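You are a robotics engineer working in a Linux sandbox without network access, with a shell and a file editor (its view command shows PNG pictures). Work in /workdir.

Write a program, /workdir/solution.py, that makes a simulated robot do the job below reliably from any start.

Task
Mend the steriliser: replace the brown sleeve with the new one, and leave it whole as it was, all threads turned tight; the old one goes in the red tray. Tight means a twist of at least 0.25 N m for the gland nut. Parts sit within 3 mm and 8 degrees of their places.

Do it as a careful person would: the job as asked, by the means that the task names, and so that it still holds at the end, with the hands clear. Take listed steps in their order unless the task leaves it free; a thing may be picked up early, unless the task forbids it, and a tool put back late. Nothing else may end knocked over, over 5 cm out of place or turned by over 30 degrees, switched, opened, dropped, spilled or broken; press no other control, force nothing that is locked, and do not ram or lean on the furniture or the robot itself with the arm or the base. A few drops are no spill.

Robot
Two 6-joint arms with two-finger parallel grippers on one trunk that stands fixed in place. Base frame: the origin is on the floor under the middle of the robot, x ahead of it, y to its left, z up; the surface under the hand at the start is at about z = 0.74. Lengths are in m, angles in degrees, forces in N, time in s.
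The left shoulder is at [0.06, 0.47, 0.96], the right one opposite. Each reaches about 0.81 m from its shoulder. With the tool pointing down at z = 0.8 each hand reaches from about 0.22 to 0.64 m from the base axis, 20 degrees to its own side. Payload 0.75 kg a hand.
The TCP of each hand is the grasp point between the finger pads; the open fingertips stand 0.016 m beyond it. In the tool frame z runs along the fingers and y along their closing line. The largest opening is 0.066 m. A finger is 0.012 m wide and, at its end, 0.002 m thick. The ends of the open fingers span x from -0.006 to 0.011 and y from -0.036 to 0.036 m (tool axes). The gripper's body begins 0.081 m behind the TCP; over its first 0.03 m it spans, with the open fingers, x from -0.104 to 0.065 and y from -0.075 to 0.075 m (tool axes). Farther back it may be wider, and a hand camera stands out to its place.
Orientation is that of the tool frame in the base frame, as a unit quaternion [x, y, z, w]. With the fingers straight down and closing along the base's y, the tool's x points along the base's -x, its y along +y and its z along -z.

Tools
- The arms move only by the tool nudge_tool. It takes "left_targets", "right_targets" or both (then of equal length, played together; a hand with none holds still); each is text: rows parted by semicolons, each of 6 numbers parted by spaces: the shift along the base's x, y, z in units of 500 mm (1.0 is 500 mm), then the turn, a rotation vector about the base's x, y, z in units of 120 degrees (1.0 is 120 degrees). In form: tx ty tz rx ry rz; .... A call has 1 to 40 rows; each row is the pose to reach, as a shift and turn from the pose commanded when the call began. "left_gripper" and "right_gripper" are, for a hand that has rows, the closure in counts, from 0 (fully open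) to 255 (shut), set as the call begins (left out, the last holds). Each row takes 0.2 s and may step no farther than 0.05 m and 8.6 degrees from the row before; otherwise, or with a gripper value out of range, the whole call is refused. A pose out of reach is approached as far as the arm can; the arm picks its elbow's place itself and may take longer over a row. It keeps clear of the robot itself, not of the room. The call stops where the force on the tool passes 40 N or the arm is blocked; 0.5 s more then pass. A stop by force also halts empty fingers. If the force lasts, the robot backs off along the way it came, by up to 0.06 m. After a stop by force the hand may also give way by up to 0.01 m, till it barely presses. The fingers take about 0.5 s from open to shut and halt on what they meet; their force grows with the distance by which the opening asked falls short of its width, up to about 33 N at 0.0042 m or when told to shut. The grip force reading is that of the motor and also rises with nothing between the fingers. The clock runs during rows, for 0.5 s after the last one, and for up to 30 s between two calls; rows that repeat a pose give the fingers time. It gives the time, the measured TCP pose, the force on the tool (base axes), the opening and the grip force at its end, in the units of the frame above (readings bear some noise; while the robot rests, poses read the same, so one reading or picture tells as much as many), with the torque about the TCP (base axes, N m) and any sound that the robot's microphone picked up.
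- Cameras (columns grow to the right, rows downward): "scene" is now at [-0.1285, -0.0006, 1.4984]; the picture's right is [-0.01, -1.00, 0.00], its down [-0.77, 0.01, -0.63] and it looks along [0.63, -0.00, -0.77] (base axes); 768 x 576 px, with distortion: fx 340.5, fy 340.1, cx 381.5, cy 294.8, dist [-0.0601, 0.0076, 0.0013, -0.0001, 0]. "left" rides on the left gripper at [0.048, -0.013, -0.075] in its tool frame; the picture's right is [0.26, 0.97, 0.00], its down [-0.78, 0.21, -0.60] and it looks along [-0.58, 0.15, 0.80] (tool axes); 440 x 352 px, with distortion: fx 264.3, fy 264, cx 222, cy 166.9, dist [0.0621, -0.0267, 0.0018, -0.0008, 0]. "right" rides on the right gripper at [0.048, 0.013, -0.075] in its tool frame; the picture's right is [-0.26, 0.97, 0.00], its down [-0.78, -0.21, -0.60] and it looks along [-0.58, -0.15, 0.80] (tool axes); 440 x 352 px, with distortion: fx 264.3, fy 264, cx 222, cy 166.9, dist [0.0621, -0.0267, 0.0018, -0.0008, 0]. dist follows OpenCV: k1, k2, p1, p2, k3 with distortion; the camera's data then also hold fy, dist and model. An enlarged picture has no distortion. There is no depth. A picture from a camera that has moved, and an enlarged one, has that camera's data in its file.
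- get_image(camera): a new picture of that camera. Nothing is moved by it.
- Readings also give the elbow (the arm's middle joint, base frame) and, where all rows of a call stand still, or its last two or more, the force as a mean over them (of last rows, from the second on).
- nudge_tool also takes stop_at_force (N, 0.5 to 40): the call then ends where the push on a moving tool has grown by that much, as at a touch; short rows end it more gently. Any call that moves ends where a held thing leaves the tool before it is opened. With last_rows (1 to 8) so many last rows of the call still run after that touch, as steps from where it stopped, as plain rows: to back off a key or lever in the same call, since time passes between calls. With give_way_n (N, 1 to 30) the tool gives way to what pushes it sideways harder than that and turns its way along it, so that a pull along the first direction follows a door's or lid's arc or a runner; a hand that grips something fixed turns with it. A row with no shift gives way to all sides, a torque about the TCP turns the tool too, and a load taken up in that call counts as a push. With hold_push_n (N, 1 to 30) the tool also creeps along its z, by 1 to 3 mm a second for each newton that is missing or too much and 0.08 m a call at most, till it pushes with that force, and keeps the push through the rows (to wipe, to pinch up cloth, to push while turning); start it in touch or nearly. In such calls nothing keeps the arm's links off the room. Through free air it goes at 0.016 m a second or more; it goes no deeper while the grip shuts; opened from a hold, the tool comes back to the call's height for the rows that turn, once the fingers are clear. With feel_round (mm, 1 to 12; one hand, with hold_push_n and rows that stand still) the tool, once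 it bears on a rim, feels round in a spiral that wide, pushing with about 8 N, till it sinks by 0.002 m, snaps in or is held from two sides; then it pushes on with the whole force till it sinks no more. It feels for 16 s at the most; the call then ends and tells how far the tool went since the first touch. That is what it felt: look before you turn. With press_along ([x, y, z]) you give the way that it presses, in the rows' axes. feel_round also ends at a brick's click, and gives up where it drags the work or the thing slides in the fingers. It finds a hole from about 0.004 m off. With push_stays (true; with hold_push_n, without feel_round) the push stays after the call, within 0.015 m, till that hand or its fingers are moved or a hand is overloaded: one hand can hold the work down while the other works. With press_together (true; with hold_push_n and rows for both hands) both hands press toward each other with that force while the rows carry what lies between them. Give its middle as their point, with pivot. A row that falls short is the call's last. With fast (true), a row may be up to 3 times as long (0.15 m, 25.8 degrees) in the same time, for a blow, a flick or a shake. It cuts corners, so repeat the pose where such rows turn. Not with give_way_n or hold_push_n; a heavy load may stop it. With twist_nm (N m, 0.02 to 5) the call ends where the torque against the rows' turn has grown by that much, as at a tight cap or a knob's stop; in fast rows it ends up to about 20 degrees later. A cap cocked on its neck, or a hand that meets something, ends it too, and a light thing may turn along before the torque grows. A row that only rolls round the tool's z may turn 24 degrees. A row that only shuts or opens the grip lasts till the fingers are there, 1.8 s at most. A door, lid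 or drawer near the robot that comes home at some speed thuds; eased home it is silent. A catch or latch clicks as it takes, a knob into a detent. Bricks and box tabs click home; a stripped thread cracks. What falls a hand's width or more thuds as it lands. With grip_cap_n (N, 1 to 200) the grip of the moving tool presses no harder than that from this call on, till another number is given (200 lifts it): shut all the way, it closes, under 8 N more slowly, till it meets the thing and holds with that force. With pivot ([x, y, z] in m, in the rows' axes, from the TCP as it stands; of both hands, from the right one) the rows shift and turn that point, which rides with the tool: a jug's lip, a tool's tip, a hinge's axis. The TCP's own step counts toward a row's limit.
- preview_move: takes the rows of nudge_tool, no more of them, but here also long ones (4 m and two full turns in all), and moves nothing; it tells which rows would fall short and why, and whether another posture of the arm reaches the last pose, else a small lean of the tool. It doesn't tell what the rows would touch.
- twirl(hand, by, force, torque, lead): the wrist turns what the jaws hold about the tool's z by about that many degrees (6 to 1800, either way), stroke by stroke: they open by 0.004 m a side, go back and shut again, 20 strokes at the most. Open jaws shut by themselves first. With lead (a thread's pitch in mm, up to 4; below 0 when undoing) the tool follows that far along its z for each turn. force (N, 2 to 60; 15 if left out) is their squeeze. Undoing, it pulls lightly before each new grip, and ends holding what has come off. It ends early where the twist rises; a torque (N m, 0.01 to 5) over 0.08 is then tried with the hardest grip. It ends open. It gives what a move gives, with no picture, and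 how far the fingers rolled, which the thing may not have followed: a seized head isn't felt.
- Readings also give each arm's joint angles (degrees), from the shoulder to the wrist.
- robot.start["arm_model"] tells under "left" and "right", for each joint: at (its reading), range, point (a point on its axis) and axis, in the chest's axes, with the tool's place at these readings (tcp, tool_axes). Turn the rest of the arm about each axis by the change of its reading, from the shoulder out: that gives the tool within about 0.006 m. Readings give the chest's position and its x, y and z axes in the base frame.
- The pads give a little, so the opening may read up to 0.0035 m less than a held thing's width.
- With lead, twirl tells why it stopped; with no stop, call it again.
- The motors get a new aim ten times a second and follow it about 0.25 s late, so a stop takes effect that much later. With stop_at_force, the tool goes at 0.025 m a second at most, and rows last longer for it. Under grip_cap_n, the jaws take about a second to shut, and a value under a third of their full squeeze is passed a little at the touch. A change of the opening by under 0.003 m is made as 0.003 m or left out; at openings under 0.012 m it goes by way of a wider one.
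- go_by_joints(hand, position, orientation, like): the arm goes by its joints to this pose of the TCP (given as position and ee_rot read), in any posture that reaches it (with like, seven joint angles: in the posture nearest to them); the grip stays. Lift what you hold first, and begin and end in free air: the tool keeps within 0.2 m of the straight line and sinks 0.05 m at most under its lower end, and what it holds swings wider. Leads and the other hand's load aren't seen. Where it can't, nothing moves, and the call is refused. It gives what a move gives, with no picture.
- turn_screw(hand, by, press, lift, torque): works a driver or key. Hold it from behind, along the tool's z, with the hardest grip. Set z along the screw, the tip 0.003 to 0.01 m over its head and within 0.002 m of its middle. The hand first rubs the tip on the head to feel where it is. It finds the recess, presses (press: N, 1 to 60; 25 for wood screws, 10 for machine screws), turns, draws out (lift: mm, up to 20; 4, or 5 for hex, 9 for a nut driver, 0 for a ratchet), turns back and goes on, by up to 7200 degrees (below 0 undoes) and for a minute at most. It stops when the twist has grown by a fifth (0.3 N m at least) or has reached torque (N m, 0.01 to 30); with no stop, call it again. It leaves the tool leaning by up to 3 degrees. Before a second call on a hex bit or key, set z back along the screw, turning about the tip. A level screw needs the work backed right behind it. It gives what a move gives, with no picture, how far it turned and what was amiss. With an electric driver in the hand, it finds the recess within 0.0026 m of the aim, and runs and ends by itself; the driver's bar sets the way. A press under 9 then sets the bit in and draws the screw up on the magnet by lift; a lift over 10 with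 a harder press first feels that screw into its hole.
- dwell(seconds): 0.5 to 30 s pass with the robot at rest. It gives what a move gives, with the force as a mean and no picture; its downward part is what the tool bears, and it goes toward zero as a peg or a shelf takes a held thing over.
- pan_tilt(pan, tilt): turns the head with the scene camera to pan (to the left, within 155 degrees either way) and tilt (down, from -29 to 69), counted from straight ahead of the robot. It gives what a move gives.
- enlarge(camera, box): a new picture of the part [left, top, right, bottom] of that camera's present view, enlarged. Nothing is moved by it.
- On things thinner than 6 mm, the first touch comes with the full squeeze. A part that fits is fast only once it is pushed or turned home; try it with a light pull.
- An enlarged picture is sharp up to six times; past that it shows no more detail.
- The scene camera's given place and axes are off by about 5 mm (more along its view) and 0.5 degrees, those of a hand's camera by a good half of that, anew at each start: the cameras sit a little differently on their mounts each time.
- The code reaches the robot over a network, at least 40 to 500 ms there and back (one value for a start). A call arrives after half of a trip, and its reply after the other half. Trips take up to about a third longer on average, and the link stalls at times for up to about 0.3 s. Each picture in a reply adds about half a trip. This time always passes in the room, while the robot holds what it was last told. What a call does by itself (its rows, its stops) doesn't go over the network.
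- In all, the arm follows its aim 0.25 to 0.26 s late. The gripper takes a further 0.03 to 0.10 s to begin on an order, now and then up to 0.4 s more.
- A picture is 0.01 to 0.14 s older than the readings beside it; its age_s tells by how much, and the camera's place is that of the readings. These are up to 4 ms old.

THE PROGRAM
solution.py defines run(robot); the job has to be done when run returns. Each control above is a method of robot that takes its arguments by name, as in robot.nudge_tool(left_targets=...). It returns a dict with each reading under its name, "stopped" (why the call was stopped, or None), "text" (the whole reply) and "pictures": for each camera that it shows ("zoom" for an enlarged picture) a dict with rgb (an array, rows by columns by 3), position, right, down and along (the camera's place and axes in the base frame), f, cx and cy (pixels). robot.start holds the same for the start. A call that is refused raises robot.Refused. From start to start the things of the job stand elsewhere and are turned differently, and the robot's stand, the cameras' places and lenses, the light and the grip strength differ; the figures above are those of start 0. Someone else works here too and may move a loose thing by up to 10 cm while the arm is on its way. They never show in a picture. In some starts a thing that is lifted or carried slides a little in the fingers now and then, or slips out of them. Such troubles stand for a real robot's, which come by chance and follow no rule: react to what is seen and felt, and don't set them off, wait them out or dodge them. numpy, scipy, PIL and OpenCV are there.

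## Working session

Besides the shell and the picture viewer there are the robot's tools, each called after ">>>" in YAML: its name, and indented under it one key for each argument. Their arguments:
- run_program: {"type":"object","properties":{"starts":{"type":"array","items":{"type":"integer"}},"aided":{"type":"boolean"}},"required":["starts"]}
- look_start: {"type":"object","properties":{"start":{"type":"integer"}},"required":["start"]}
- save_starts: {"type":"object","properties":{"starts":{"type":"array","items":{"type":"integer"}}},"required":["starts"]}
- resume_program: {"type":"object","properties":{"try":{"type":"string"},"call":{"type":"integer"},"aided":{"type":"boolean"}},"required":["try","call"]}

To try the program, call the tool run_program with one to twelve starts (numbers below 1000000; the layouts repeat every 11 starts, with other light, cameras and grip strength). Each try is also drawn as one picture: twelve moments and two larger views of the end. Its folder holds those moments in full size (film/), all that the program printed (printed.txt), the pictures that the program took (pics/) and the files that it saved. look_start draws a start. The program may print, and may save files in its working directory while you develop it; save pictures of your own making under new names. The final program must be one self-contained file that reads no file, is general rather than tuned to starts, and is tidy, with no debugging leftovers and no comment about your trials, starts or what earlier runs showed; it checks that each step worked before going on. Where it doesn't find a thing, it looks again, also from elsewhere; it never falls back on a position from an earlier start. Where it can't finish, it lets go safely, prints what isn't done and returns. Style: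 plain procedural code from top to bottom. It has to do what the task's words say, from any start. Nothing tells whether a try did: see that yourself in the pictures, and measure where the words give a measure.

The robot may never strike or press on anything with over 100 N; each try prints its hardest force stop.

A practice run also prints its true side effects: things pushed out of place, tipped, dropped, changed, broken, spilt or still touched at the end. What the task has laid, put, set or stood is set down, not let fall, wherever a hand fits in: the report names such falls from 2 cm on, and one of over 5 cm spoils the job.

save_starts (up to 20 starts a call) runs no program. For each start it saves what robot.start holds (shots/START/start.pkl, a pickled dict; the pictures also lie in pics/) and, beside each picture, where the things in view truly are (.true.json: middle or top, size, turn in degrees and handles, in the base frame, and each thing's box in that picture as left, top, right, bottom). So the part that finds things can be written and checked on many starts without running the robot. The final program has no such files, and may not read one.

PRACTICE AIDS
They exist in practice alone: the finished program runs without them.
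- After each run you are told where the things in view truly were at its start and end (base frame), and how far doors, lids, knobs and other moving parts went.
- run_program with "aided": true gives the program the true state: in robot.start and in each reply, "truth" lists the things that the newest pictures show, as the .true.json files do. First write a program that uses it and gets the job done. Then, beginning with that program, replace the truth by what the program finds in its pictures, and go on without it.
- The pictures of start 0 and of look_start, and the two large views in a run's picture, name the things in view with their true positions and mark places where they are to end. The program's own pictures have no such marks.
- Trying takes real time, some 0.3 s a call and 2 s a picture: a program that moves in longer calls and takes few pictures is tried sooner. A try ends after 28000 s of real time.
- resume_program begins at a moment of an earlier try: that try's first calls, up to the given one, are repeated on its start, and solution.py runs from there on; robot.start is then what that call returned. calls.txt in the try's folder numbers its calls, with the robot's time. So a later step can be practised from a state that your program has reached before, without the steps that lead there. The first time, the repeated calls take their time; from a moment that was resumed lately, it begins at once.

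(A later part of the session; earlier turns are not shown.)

```bash
cd /workdir && wc -l src/*.py && cat src/p7_handle.py
```

```text
   55 src/dbg.py
  225 src/p1_geom.py
  308 src/p2_shapes.py
  191 src/p3_vision.py
  213 src/p4_motion.py
  166 src/p5_survey.py
  293 src/p6_find.py
  362 src/p7_handle.py
  112 src/p8_job.py
 1925 total


# ------------------------------------------------------------------- planning

BACK = 0.06             # the hand comes and goes along its fingers, from this far
LEAST_ROOM = 0.007


def most_lean(name):
    """Short parts may lean a little while they are lifted off or lowered on."""
    return 12 if SIZES[name][1] < 0.05 else 0


def places_for(name, where):
    """Poses at which a part may be left, each with a cost, the cheapest first."""
    if where == "chamber":
        return [(0, seat(name))]
    if where == "tray":
        lying = pose((-0.073, 0, TRAY_FLOOR + 0.0113), rot((0, np.radians(88), 0)))
        return [(0, spun(frame("tray"), turn) @ lying) for turn in (0, 180)]
    if name == "lamp":
        return [(0, IN_CUP)]
    points, places = obstacles(but=[name]), []
    for x, y in list(product((-0.1, -0.13, -0.16), np.arange(-0.12, 0.21, 0.03))) + [(-0.09, 0.31), (-0.02, 0.3)]:
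        P = pose((x, y, ground((x, y, 0))))
        room = part_room(name, P, points)
        in_sight = not head_blocked(carry(P, [(-0.03, 0, 0)]), [(PLINTH_SHAPE, S["board"])])
        if room > 0.025 and in_sight and (P[2, 3] == 0 or y > 0.25):
            places.append((max(0.06 - room, 0) * 60 + abs(y) * 4 + 2 * (y > 0.25), P))
    return sorted(places, key=lambda place: place[0])


def rise_for(name, P, points):
    """How far a part at P must rise to be free."""
    return next((h for h in np.arange(0.03, 0.22, 0.005) if part_room(name, raised(P, h), points) > 0.011), 0.22)


def best_stance(hand, name, places, grip):
    """The best way for a hand with this grip to take or leave a part at one of the places."""
    everything, width, best = obstacles(but=[name]), GRIPS[name]["open"], dict(cost=np.inf)
    for place_cost, place in places:
        if place_cost + 1 > best["cost"]:
            break
        rise = rise_for(name, place, everything)
        points = everything[np.linalg.norm((everything - place[:3, 3])[:, :2], axis=1) < 0.3]
        for turn in range(0, 360, 10):
            P = spun(place, turn)
            T = P @ grip
            if abs(T[2, 1]) > 0.5 or T[2, 2] > 0.1 or hand_room(T, width, points[::5]) < LEAST_ROOM:
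                continue
            q = posture(hand, T)
            cost = place_cost + strain(q) + (T[2, 1] / 0.25) ** 2 + (max(T[0, 2] * -1, 0) / 0.2) ** 2
            if cost >= best["cost"]:
                continue
            room = min([hand_room(X, width, points) for X in (backed(T, BACK / 2), backed(T, BACK), raised(T, rise / 2))]
                       + [arm_room(hand, q, width, everything)])
            if room < LEAST_ROOM:
                continue
            back = eased(hand, backed(T, BACK), q)
            high = eased(hand, raised(T, rise), q, most_lean(name), P[:3, 3] + UP * rise)
            cost += (strain(back) + strain(high)) / 2
            cost += (max(0.03 - room, 0) / 0.01) ** 2 + (max(0.015 - room, 0) / 0.002) ** 2
            if cost < best["cost"] and rise > 0.05:
                cost += 3 * head_blocked(carry(raised(P, rise), along_axis(-0.03, 0.05)), arm_solids(hand, high, width))
            if cost < best["cost"]:
                best = dict(cost=cost, hand=hand, grip=grip, place=P, rise=rise, back=back, high=high)
    return best


def plan(name, where):
    """The hand and grip with which a part is best taken and brought there, or None."""
    P, places, best = frame(name), places_for(name, where), (np.inf, None)
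    screwed = (name, parent_of(name)) == ("nut", "chamber")
    for (rank, angle), flip, hand in product(enumerate(GRIPS[name]["angles"]), (0, 180), HANDS):
        cost = 0.5 * rank + flip / 120 + ((90 - angle) / 12) ** 2 * (15 < tilt(P) < 75)
        if cost < best[0] and not (angle == 0 and flip or angle and screwed):
            grip = grip_on(name, angle, flip)
            take = best_stance(hand, name, [(0, P)], grip)
            if cost + take["cost"] < best[0]:
                cost += take["cost"] + best_stance(hand, name, places, grip)["cost"]
                if cost < best[0]:
                    best = (cost, take)
                    say("plan", name, where, hand, angle, flip, cost, take["cost"], np.degrees(take["high"]))  #dbg
    return best[1]


# ------------------------------------------------------------------- handling

def height(hand):
    return tool(hand)[2, 3]


def push(hand, distance):
    """Aim this far below where the hand is; upward if below 0."""
    return glide(hand, raised(tool(hand), -distance), step=0.003, free=False, relax=False)


def ease_off(hand):
    glide(hand, raised(tool(hand), 0.0005), free=False)


def glide_to(hand, q, **options):
    if q is None:
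        raise Trouble("the %s arm cannot reach a pose that it needs" % hand)
    if glide(hand, true_pose(hand, q), **options)["stopped"]:
        raise Trouble("the %s hand met something" % hand)


def spot(hand, name):
    """Where the hand's own camera sees the part that it is about to take."""
    fitted = parent_of(name) == "chamber"
    view = close_up(hand, carry(frame(name), along_axis(max(SIZES[name][1] - 0.06, -0.015), SIZES[name][1])), 0.025)
    if fitted:
        T, share = match("chamber", [view], 0.002, 0.15)
        T = T @ inv(frame("chamber")) @ frame(name)
    else:
        T, share = match(name, [view], (0.003, 0.003, 0.0015), 0.7)
    if share < (0.3 if norm(T[:3, 3] - frame(name)[:3, 3]) < 0.005 else 0.45):
        raise Trouble("the %s is not where it was" % name)
    return T


def shut_on(hand, name):
    fingers(hand, 0)
    if not -0.005 < opening(hand) - GRIPS[name]["width"] < 0.009:
        raise Trouble("the fingers missed the %s" % name)


def approach(name, stance):
    """Bring the open fingers round a part. Gives its pose as the hand's camera saw it."""
    hand, grip, P = stance["hand"], stance["grip"], stance["place"]
    fingers(hand, GRIPS[name]["open"])
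    travel(hand, stance["back"])
    P = laid_along(P, spot(hand, name))
    glide_to(hand, eased(hand, backed(P @ grip, 0.025), joints(hand)), step=0.01)
    P = laid_along(P, spot(hand, name))
    glide_to(hand, solve(hand, P @ grip, joints(hand)), step=0.005)
    settle(hand, P @ grip, within=(0.001, 0.001, 0.0013), tries=6)
    return P


def withdraw(hand):
    glide_to(hand, eased(hand, backed(tool(hand), BACK), joints(hand), 32), step=0.012)


def pick(name, stance):
    """Take a part and lift it free."""
    hand, grip, P = stance["hand"], stance["grip"], approach(name, stance)
    if name == "nut" and parent_of(name) == "chamber":
        unscrew(hand, P)
        P = tool(hand) @ inv(grip)
    else:
        shut_on(hand, name)
        closing = tool(hand)[:3, 1]
        P = pose(closing * (closing @ (tool(hand)[:3, 3] - carry(P, UP * GRIPS[name]["tips"])))) @ P
    S["fast"].discard(name)
    note(name, hand, P)
    top = stance["place"][:3, 3] + UP * stance["rise"]
    lifted = raised(tool(hand), top[2] - P[2, 3])
    glide_to(hand, eased(hand, lifted, joints(hand), most_lean(name), top), step=0.008, free=False)


def check_hold(hand, cameras, shift=0.004, pivot=4.0):
    """Measure how the part sits in the fingers."""
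    name, views = load(hand), []
    for camera in cameras:
        if camera != "scene" and other(hand) in cameras:
            sight_line = [carry(frame(name), UP * min(SIZES[name][1], 0.08)), carry(frame("chamber"), UP * 0.115)]
            views.append(register(close_up(camera, sight_line, 0.02)))
        else:
            views.append(close_up(camera, ends(name), 0.025))
    about = backed(tool(hand), -GRIPS[name]["depth"])
    T, share = match(name, views, (shift, 0.002, shift), (0.8, pivot, 0.8), about)
    if share < 0.45:
        far, far_share = match(name, views, (0.008, 0.002, 0.008), (1.5, 14, 1.5), about)
        if far_share > share + 0.08:
            T, share = far, far_share
    if share > 0.3:
        note(name, hand, T)
    return share > 0.3


def carrying_to(hand, P):
    """The tool pose that puts the hand's load at P, turned as it is."""
    name = load(hand)
    return laid_along(frame(name), P) @ inv(S["things"][name][1])


def line_up(hand, P, cameras):
    """Hold the load at P, by the pictures."""
    name = load(hand)
    seen, hold = check_hold(hand, cameras), S["things"][name]
    for _ in range(4):
        q = eased(hand, carrying_to(hand, P), joints(hand), most_lean(name), P[:3, 3])
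        glide_to(hand, q, step=0.01)
        settle(hand, true_pose(hand, q), S["things"][name][1][:3, 3], tries=3)
        S["things"][name] = hold
        seen = check_hold(hand, cameras, 0.002, 1.5) or seen
        miss = gap(frame(name), laid_along(frame(name), P))
        say("line up", name, miss * ([1000] * 3 + [57.3] * 3))  #dbg
        if norm(miss[:2]) < 0.0012 and np.degrees(norm(miss[3:])) < 1.2 + most_lean(name):
            break
    if not seen:
        raise Trouble("the %s cannot be seen in the fingers" % name)


def lower(hand, P):
    """Lower the load to P, feeling round if it catches. Tells whether it got there."""
    target = carrying_to(hand, P)
    for deeper, radius in ((0, 0), (0.004, 0), (0, 0.002), (0, 0.003)):
        far = height(hand) - target[2, 3] > 0.035
        if radius and not far:
            turns = np.radians(np.arange(0, 361, 45))
            around = [pose((radius * np.cos(a), radius * np.sin(a), -0.003)) @ target for a in turns]
            path = [solve(hand, T, joints(hand)) for T in around + [raised(target, -0.003)]]
            if all(q is not None for q in path):
                follow(hand, [joints(hand)] + path, free=False, relax=False)
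        else:
            glide(hand, raised(target, -deeper), step=0.004, free=False, relax=False,
                  **(dict(stop_at_force=20) if far else {}))
        say("lower", (height(hand) - target[2, 3]) * 1000)  #dbg
        if height(hand) - target[2, 3] < 0.004:
            return True
    return False


def insert(hand, P, rise, cameras):
    """Line the load up above P and lower it there."""
    name, above = load(hand), raised(P, rise)
    for _ in range(3):
        line_up(hand, above, cameras)
        if (rise < 0.05 or lower(hand, raised(above, -0.028))) and lower(hand, P):
            return
        glide_to(hand, eased(hand, carrying_to(hand, above), joints(hand), most_lean(name), above[:3, 3]),
                 step=0.008, free=False)
    raise Trouble("the %s does not go in" % name)


def put(hand, where):
    """Leave the hand's load in the chamber, in the tray or aside; aside too if there is no other way."""
    name, cameras = load(hand), ["scene", hand]
    check_hold(hand, cameras)
    for where in (where, "aside"):
        stance = best_stance(hand, name, places_for(name, where), inv(S["things"][name][1]))
        if stance["cost"] < np.inf:
            break
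    else:
        raise Trouble("there is no way to set the %s down" % name)
    P, rise = stance["place"], stance["rise"]
    travel(hand, stance["high"])
    if where != "aside" and has_moved(where, cameras):
        raise Trouble("the %s is not where it was" % where)
    if where == "chamber":
        if watch(other(hand), carry(frame("chamber"), UP * 0.17), [arm_skin(hand, joints(hand)) - UP * rise]):
            unseen = head_blocked(carry(raised(P, rise), along_axis(0, 0.04)), screens("scene"))
            cameras = [hand if unseen > 0.5 else "scene", other(hand)]
        loose = {"nut": THREAD, "cover": 0.001}.get(name, 0)
        P = raised(P, loose)
        insert(hand, P, rise - loose, cameras)
    elif name == "lamp":
        insert(hand, P, rise, cameras)
    else:
        check_hold(hand, cameras)
        glide_to(hand, solve(hand, carrying_to(hand, raised(P, 0.012)), joints(hand)), step=0.01)
        settle(hand, carrying_to(hand, raised(P, 0.012)), within=(0.002, 0.002, 0.004), tries=2)
        lower(hand, P)
    if (name, where) == ("cover", "chamber"):
        press_cover(hand)
    else:
        push(hand, np.clip(frame(name)[2, 3] - P[2, 3], 0, 0.004) * (name != "nut") + 0.002)
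    ease_off(hand)
    note(name, "chamber" if where == "chamber" else "board", laid_along(frame(name), P))
    fingers(hand, GRIPS[name]["open"])
    withdraw(hand)


def press_cover(hand):
    """Press the cover till it snaps home."""
    for depth in (0.012, 0.018, 0.024, 0.03, 0.038):
        reply = push(hand, depth)
        if "snap" in reply["text"] or "click" in reply["text"] or force(hand)[2] > 33:
            S["fast"].add("cover")
            return
        if reply["stopped"]:
            return


# ---------------------------------------------------------------- the gland nut

STROKE = 160        # the wrist turns from this angle on one side to the same on the other
PITCH = 0.002
THREAD = 0.006      # how far the nut travels on its thread


def twist(hand):
    return S["reading"][hand + "_torque"][2]


def grip_nut(hand, foot, angle):
    """Turn the open hand to this angle and take the nut whose foot is at that point."""
    roll(hand, angle)
    settle(hand, laid_along(tool(hand), pose(foot) @ grip_on("nut", 0, 0)), within=(0.0012, 0.0012, 0.0024))
    shut_on(hand, "nut")


def break_loose(hand):
    """Undo the tight nut a little, pressing down so that the chamber stays put."""
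    for press in (0.002, 0.006):
        push(hand, press)
        for _ in range(4):  #dbg
            roll(hand, rolled(hand, S[hand]["aim"]) + 3)  #dbg
        roll(hand, rolled(hand, joints(hand)) + 18)
        if abs(twist(hand)) < 0.2:
            return
    raise Trouble("the nut does not turn")


def unscrew(hand, P):
    """Undo the nut stroke by stroke, drawing it up lightly, till a light pull frees it."""
    foot, undone = P[:3, 3].copy(), frame("nut")[2, 3] - seat("nut")[2, 3]
    for _ in range(9):
        grip_nut(hand, foot, -STROKE)
        if undone < 0.0017:
            break_loose(hand)
        S["fast"].discard("nut")
        push(hand, -0.002)
        roll(hand, STROKE)
        rise = min(PITCH * 2 * STROKE / 360, THREAD - undone)
        foot[2], undone = foot[2] + rise, undone + rise
        if undone > THREAD - 1e-6:
            before = height(hand)
            push(hand, -0.007)
            say("pull", (height(hand) - before) * 1000, force(hand))  #dbg
            if height(hand) - before + 0.00035 * force(hand)[2] > 0:
                return
        ease_off(hand)
        fingers(hand, GRIPS["nut"]["open"])
    raise Trouble("the nut does not come off")


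def tighten(stance):
    """Run the nut down its thread and tighten it in small steps."""
    hand, above = stance["hand"], np.clip(frame("nut")[2, 3] - seat("nut")[2, 3], 0, THREAD)
    home = approach("nut", stance)[:3, 3] - UP * above
    for _ in range(8):
        grip_nut(hand, home + UP * max(above, 0), STROKE)
        push(hand, 0.002)
        snug = roll(hand, np.linspace(STROKE, -STROKE, 37)[1:], twist_nm=0.12)["stopped"]
        above -= PITCH * (STROKE - rolled(hand, joints(hand))) / 360
        twists = [twist(hand)]
        if snug and above < 0.002:
            while max(twists) < 0.36 and len(twists) < 16 and rolled(hand, joints(hand)) > -167:
                roll(hand, rolled(hand, S[hand]["aim"]) - 3)
                twists.append(twist(hand))
        say("screw", above * 1000, twists)  #dbg
        ease_off(hand)
        note("nut", "chamber", raised(seat("nut"), max(above, 0)))
        fingers(hand, GRIPS["nut"]["open"])
        if above < 0.002 and max(twists) > 0.33:
            S["fast"].add("nut")
            break
    withdraw(hand)
```

```bash
cd /workdir && cat src/p2_shapes.py && cat src/p8_job.py
```

```text
# -------------------------------------------------------------------- shapes
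# A shape lists solid drums (x, y, radius, low, high), circles (x, y, radius,
# height), drums whose outline shows, rings (x, y, radius, height, thickness),
# straight edges and convex solids. A part's origin is the middle of its foot.

def shape_of(**lists):
    return dict(dict(drums=[], circles=[], outlines=[], rings=[], lines=[], hulls=[]), **lists)


def turned(drums, circles=(), outlines=None, rings=(), at=(0.0, 0.0)):
    lists = dict(drums=drums, circles=circles, outlines=drums if outlines is None else outlines, rings=rings)
    return shape_of(**{key: [at + item for item in items] for key, items in lists.items()})


def faces(corners):
    return np.unique(ConvexHull(np.array(corners)).equations.round(7), axis=0)


def box(xs, ys, zs):
    return [[x, y, z] for x in xs for y in ys for z in zs]


def block(x, half_x, half_y, low, high, corner):
    lines = []
    for s in (1, -1):
        lines.append(([x + s * half_x, corner - half_y, high], [x + s * half_x, half_y - corner, high]))
        lines.append(([x - half_x + corner, s * half_y, high], [x + half_x - corner, s * half_y, high]))
    return shape_of(lines=lines, hulls=[faces(box((x - half_x, x + half_x), (-half_y, half_y), (low, high)))])


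def joined(*shapes):
    return {key: sum((s[key] for s in shapes), []) for key in shapes[0]}


LAMP_CUP = (-0.075, 0.175)
TRAY_OFFSET = (-0.030, -0.195)
TABLE = -0.01
TRAY_FLOOR = 0.004
PLINTH = (0.19, 0.83)       # how far forward and how high the robot's own stand reaches (base frame)

SLEEVE = turned([(0.0065, 0, 0.005), (0.0115, 0.005, 0.146)], [(0.0065, 0), (0.0115, 0.005), (0.0115, 0.146)],
                [(0.0115, 0.006, 0.124), (0.0115, 0.132, 0.145)], [(0.0135, 0.128, 0.0022)])
SHAPES = {
    "board": joined(
        block(-0.045, 0.1495, 0.2495, TABLE, 0.0, 0.015),
        turned([(0.018, 0, 0.059)], [(0.018, 0), (0.0117, 0.059)], at=LAMP_CUP),
        turned([(0.018, 0, 0.059)], [(0.018, 0), (0.0118, 0.059)], at=(0.015, 0.150)),
        turned([(0.018, 0, 0.016)], outlines=[], at=(0.0, -0.11)),
        turned([(0.018, 0, 0.016)], outlines=[], at=(-0.08, -0.11))),
    "chamber": joined(
        block(0, 0.0492, 0.0643, 0.0, 0.0112, 0.004),
        turned([(0.025, 0.012, 0.124), (0.018, 0.124, 0.143)],
               [(0.025, 0.012), (0.025, 0.124), (0.018, 0.128), (0.0172, 0.145), (0.014, 0.145), (0.0125, 0.143)],
               [(0.025, 0.016, 0.122), (0.018, 0.129, 0.143)]),
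        turned([(0.008, 0.1, 0.11)], outlines=[], at=(0.0, 0.043))),
    "tray": dict(block(0, 0.0992, 0.0443, 0.0, 0.029, 0.01), hulls=[]),
    "old sleeve": SLEEVE,
    "new sleeve": SLEEVE,
    "nut": turned([(0.0226, 0, 0.017), (0.0167, 0.017, 0.025)], [(0.0226, 0), (0.0226, 0.017), (0.0128, 0.026)]),
    "lamp": turned([(0.0075, 0.003, 0.132), (0.014, 0.132, 0.148)],
                   [(0.0045, 0), (0.0075, 0.003), (0.0075, 0.010), (0.014, 0.1325), (0.0135, 0.148)]),
    "cover": turned([(0.021, 0, 0.031)], [(0.021, 0), (0.019, 0.033)]),
}
# Height of each part's foot when it is fitted to the chamber.
SEATS = {"old sleeve": 0.019, "new sleeve": 0.019, "nut": 0.137, "lamp": 0.033, "cover": 0.154}
# Greatest radius and length of each part.
SIZES = {"old sleeve": (0.0155, 0.146), "new sleeve": (0.0155, 0.146), "nut": (0.0225, 0.026),
         "lamp": (0.014, 0.148), "cover": (0.021, 0.033), "chamber": (0.065, 0.187), "tray": (0.11, 0.03)}
IN_CUP = pose(LAMP_CUP + (0.0,))
# How each part is held: its width, the opening beforehand, how far down it the fingertips reach,
# how far beyond the TCP its axis lies, and the angles between fingers and axis, the best first.
SLANTS = (40, 50, 30, 60, 75, 90)
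GRIPS = {"old sleeve": dict(width=0.0215, open=0.05, tips=0.1335, depth=0.008, angles=SLANTS),
         "new sleeve": dict(width=0.0215, open=0.05, tips=0.1348, depth=0.008, angles=SLANTS),
         "lamp": dict(width=0.0266, open=0.05, tips=0.1325, depth=0.008, angles=SLANTS),
         "nut": dict(width=0.044, open=0.064, tips=0.0015, depth=0.006, angles=(0, 20, 35)),
         "cover": dict(width=0.0405, open=0.064, tips=0.005, depth=0.005, angles=(10, 0, 20, 35))}


def grip_on(name, angle, flip):
    """The tool's pose in the frame of the part that it holds."""
    held, a = GRIPS[name], np.radians(angle)
    crossing = held["tips"] + (0.016 - held["depth"]) * np.cos(a) + 0.006 * np.sin(a)
    return backed(pose(UP * crossing, pointing(0, angle, flip)), held["depth"])


def finger_corners(opening):
    return [[[x, s * (opening / 2 + y), z] for z, xs, ys in (
        (0.016, (-0.006, 0.007), (0, 0.003)), (-0.040, (-0.033, 0.029), (0.012, 0.034)),
        (-0.081, (-0.022, 0.022), (0, 0.034))) for x in xs for y in ys] for s in (1, -1)]


# Corner points (tool frame) of the gripper's body, its bracket, its camera and the wrist.
BODY = [box((-0.04, 0.04), (-0.075, 0.075), (-0.081, -0.15)), box((-0.104, 0), (-0.04, 0.04), (-0.081, -0.14)),
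        box((0, 0.068), (-0.04, 0.04), (-0.062, -0.12)), box((-0.045, 0.045), (-0.045, 0.045), (-0.15, -0.25))]
BODY_HULLS = [faces(corners) for corners in BODY]
HAND_SKIN = np.vstack([np.random.default_rng(0).dirichlet([0.15] * len(corners), 80) @ corners
                       for corners in BODY + finger_corners(0.05)])
PLINTH_SHAPE = shape_of(hulls=[faces(box((-0.2, 0.2), (-0.6, 0.6), (0.7, 0.8)))])
FOREARM = 0.036     # its radius
HAND_EYE, HAND_GAZE = np.array([0.048, 0, -0.075]), np.array([-0.6, 0, 0.8])    # a hand's camera, roughly


@lru_cache(None)
def finger_hulls(opening):
    return [faces(corners) for corners in finger_corners(max(opening, 0.0))]


def limbs(hand, q):
    """The upper arm and the forearm in posture q, each as (shape, pose)."""
    points = carry(footing(hand), unfold(hand, q + S[hand]["offsets"])[2])
    return [(shape_of(drums=[(0, 0, radius, 0, norm(b - a))]), pose(a, swing(UP, unit(b - a))))
            for a, b, radius in ((points[1], points[2], 0.05), (points[2], points[4], FOREARM))]


def arm_solids(hand, q, width, body=True):
    return [(shape_of(hulls=finger_hulls(width) + BODY_HULLS * body), true_pose(hand, q))] + limbs(hand, q)


def screens(camera):
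    """What of the robot may block this camera's view."""
    return [(PLINTH_SHAPE, S["board"])] + [
        solid for hand in HANDS
        for solid in arm_solids(hand, joints(hand), round(opening(hand) - 0.002, 3), body=hand != camera)]


def hidden(points, eye, shape):
    """Which points the shape's solids hide from the eye (all in its frame)."""
    sight = eye - points
    out = np.zeros(len(points), bool)
    skin = 0.0003
    for x, y, radius, low, high in shape["drums"]:
        p, d = points[:, :2] - (x, y), sight[:, :2]
        a, b = (d * d).sum(1) + 1e-15, (p * d).sum(1)
        square = b * b - a * ((p * p).sum(1) - (radius - skin) ** 2)
        root = np.sqrt(np.maximum(square, 0))
        ends = (np.array([[low + skin], [high - skin]]) - points[:, 2]) / (sight[:, 2] + 1e-12)
        enter = np.maximum(np.maximum((-b - root) / a, ends.min(0)), 0)
        leave = np.minimum(np.minimum((-b + root) / a, ends.max(0)), 1)
        out |= (square > 0) & (enter < leave)
    for planes in shape["hulls"]:
        slope = sight @ planes[:, :3].T + 1e-12
        cut = -(points @ planes[:, :3].T + planes[:, 3] + skin) / slope
        out |= np.where(slope < 0, cut, 0).max(1).clip(0) < np.where(slope > 0, cut, 1).min(1).clip(max=1)
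    return out


def blocked(points, eye, solids):
    """Which points any of the solids (shape, pose) hides from the eye."""
    return np.any([hidden(carry(inv(P), points), carry(inv(P), eye), shape) for shape, P in solids], 0)


def line_points(a, b, spacing):
    a, b = np.array(a), np.array(b)
    n = int(np.clip(norm(b - a) / spacing, 2, 60))
    return a + (b - a) * (np.arange(n)[:, None] + 0.5) / n, np.tile(unit(b - a), (n, 1))


def circle_points(x, y, radius, height, spacing):
    t = np.linspace(0, 2 * np.pi, int(np.clip(7 * radius / spacing, 12, 90)), endpoint=False)
    return np.c_[x + radius * np.cos(t), y + radius * np.sin(t), 0 * t + height], np.c_[-np.sin(t), np.cos(t), 0 * t]


def edges(shape, eye, spacing):
    """Points on the shape's edges that the eye sees, and the edges' directions."""
    found = [line_points(a, b, spacing) for a, b in shape["lines"]]
    found += [circle_points(*circle, spacing) for circle in shape["circles"]]
    for x, y, radius, low, high in shape["outlines"]:
        to_eye = np.r_[eye[:2] - (x, y), 0]
        k = min(radius / max(norm(to_eye), 1e-6), 0.99)
        for s in (1, -1):
            foot = radius * (k * unit(to_eye) + s * np.sqrt(1 - k * k) * np.cross(UP, unit(to_eye))) + (x, y, 0)
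            found.append(line_points(foot + UP * low, foot + UP * high, spacing))
    for x, y, radius, height, thickness in shape["rings"]:
        points, tangents = circle_points(x, y, radius, height, spacing)
        across = thickness * unit(np.cross(tangents, eye - points))
        found += [(points + across, tangents), (points - across, tangents)]
    points, tangents = (np.vstack(column) for column in zip(*found))
    seen = ~hidden(points, eye, shape)
    return points[seen], tangents[seen]


def skin_points(shape):
    """Points all over what stands out of a shape."""
    found = [line_points(a, b, 0.008) for a, b in shape["lines"] if a[2] > 0]
    for x, y, radius, low, high in shape["drums"]:
        heights = np.linspace(low, high, int((high - low) / 0.012) + 2)
        found += [circle_points(x, y, radius, z, 0.008) for z in heights] + [circle_points(x, y, 0.005, high, 1)]
    return np.vstack([points for points, _ in found])


SKINS = {name: skin_points(shape) for name, shape in SHAPES.items()}


# ------------------------------------------------------------ where things are
# Each known thing rides on a parent: a hand, another thing, or the room (None).

def frame(name):
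    if name is None:
        return np.eye(4)
    if name in HANDS:
        return tool(name)
    parent, P = S["things"][name]
    return frame(parent) @ P


def note(name, parent, T):
    S["things"][name] = (parent, inv(frame(parent)) @ T)


def seat(name):
    return frame("chamber") @ pose(UP * SEATS[name])


def mislay(name):
    """A part has left the fingers: it may have dropped into the chamber or the cup."""
    foot = frame(name)[:3, 3]
    del S["things"][name]
    for parent, P in (("chamber", seat(name)), ("board", IN_CUP)):
        if norm((foot - P[:3, 3])[:2]) < 0.025:
            note(name, parent, P)


def parent_of(name):
    return S["things"][name][0] if name in S["things"] else "unknown"


def riders(name):
    return [rider for rider, (parent, _) in S["things"].items() if parent == name]


def family(name):
    return [name] + [member for rider in riders(name) for member in family(rider)]


def other(hand):
    return HANDS[1 - HANDS.index(hand)]


def load(hand):
    """The name of what the hand holds, or None."""
    return next(iter(riders(hand)), None)


def at_rest(but=()):
    return [name for name in S["things"] if name not in but and parent_of(name) not in HANDS]


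def placed(names, origin=None):
    return [(SHAPES[name], inv(frame(origin)) @ frame(name)) for name in names]


def arm_skin(hand, q):
    """Points all over the hand and the forearm in posture q."""
    shape, P = limbs(hand, q)[1]
    return np.vstack([carry(true_pose(hand, q), HAND_SKIN), carry(P, skin_points(shape)[::3])])


def obstacles(but=(), hands=()):
    return np.vstack([carry(frame(name), SKINS[name]) for name in at_rest(but)]
                     + [arm_skin(hand, joints(hand)) for hand in hands]
                     + [carry(frame(name), SKINS[name]) for hand in hands for name in riders(hand)])


def ends(name, P=None):
    return carry(frame(name) if P is None else P, [(0, 0, 0), (0, 0, SIZES[name][1])])


def ground(points):
    """Height of the surface under these points."""
    points = np.asarray(points, float)
    height = np.full(points.shape[:-1], TABLE)
    for name, middle, half, top in (("board", (-0.045, 0), (0.15, 0.25), 0.0),
                                    ("tray", (0, 0), (0.1, 0.045), TRAY_FLOOR),
                                    ("chamber", (0, 0), (0.05, 0.065), 0.012)):
        P = frame(name)
        height = np.where((np.abs(carry(inv(P), points)[..., :2] - middle) < half).all(-1), top + P[2, 3], height)
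    return height


def hand_room(T, width, points):
    """How far a hand at T keeps off the points, the ground and the plinth; fingers may come closer."""
    local, rooms = carry(inv(T), points), []
    for hulls, corners, spare in ((finger_hulls(width), finger_corners(width), 0.012), (BODY_HULLS, BODY, 0)):
        corners = carry(T, np.vstack(corners))
        above = (corners[:, 2] - ground(corners)).min()
        rooms += [(local @ planes[:, :3].T + planes[:, 3]).max(1).min() + spare for planes in hulls]
        rooms.append(4 * (above + 0.009) if spare else above)
        rooms.append((carry(inv(S["board"]), corners)[:, ::2] - PLINTH).max(1).min())
    return min(rooms)


def drum_room(radius, length, P, points):
    local = carry(inv(P), points)
    return np.maximum(np.hypot(*local[:, :2].T) - radius, np.abs(local[:, 2] - length / 2) - length / 2).min()


def part_room(name, P, points):
    """How far a part at P keeps off the points."""
    return drum_room(*SIZES[name], P, points)


def arm_room(hand, q, width, points):
    """How far the hand and the forearm keep off the points in posture q."""
    shape, P = limbs(hand, q)[1]
    return min(hand_room(true_pose(hand, q), width, points), drum_room(FOREARM, shape["drums"][0][4], P, points))


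# -------------------------------------------------------------------- the job

STEPS = [("cover", "aside", "take the cover off"),
         ("lamp", "aside", "take the lamp out"),
         ("nut", "aside", "undo the gland nut"),
         ("old sleeve", "tray", "lay the brown sleeve in the red tray"),
         ("new sleeve", "chamber", "fit the new sleeve"),
         ("nut", "chamber", "tighten the gland nut"),
         ("lamp", "chamber", "put the lamp back"),
         ("cover", "chamber", "press the cover on"),
         ("old sleeve", "tray", "see that the brown sleeve still lies in the tray")]


def arrived(name, where):
    if where == "chamber":
        home = parent_of(name) == "chamber" and norm(frame(name)[:3, 3] - seat(name)[:3, 3]) < 0.0025
        return home and (name in S["fast"] or name not in ("nut", "cover"))
    if where == "tray":
        inside_tray = (np.abs(carry(inv(frame("tray")), ends(name))) < (0.1, 0.045, 0.03)).all()
        return parent_of(name) == "board" and inside_tray
    return parent_of(name) == "board"


def back_off(hand):
    """Lift a hand's load free, or open an empty hand and draw it out from among the things."""
    name = load(hand)
    if name and part_room(name, frame(name), obstacles()) < 0.008:
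        lifted = raised(tool(hand), rise_for(name, frame(name), obstacles()))
        glide_to(hand, eased(hand, lifted, joints(hand), most_lean(name)), step=0.008, free=False)
    elif not name and height(hand) < 0.25:
        if S["reading"][hand + "_grip_force"] > 5 or opening(hand) < 0.043:
            ease_off(hand)
            fingers(hand, min(opening(hand) + 0.03, 0.066))
        withdraw(hand)
    anchor(hand)


def look_round(name, afresh):
    """Clear the view, and measure all that this step needs or has to keep off."""
    for hand in HANDS:
        if not load(hand):
            rest(hand)
    locate_fixture("chamber")
    locate_fixture("tray")
    if parent_of(name) not in HANDS:
        for part in GRIPS:
            if part == name or parent_of(part) == "board" and part != "old sleeve":
                locate(part, afresh and part == name and parent_of(name) == "board")


def advance(name, where):
    """Do what takes a part nearer to its place."""
    if parent_of(name) not in HANDS:
        stance = plan(name, where) or plan(name, "aside")
        if stance is None:
            raise Trouble("the %s cannot be reached" % name)
        if name == "nut" and parent_of(name) == where:
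            tighten(stance)
            return
        pick(name, stance)
    put(parent_of(name), where)


def bring(name, where):
    """Bring a part to its place, and look till it is seen to be there."""
    troubled = False
    for _ in range(10):
        afresh, troubled = troubled, False
        try:
            if afresh:
                for hand in HANDS:
                    back_off(hand)
            look_round(name, afresh)
            if arrived(name, where):
                return
            advance(name, where)
        except Trouble as trouble:
            troubled = True
            print("Trying again:", trouble)
            say("TROUBLE", trouble)  #dbg
            checkpoint("t%d" % D["calls"])  #dbg
    raise Trouble("the %s did not get to its place" % name)


def give_up(hand):
    """Set down what the hand holds and take the hand away."""
    try:
        if load(hand):
            put(hand, "aside")
        else:
            back_off(hand)
        rest(hand)
    except Trouble as trouble:
        print("The %s hand is not clear: %s" % (hand, trouble))


def run(robot):
    done = 0
    try:
        get_ready(robot)
        locate("new sleeve")
        for name, where, _ in STEPS:
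            bring(name, where)
            done += 1
        print("The steriliser is mended.")
    except Trouble as trouble:
        print("Stopped:", trouble)
        print("Not done:", "; ".join(step[2] for step in STEPS[done:]))
        for hand in HANDS:
            give_up(hand)
```

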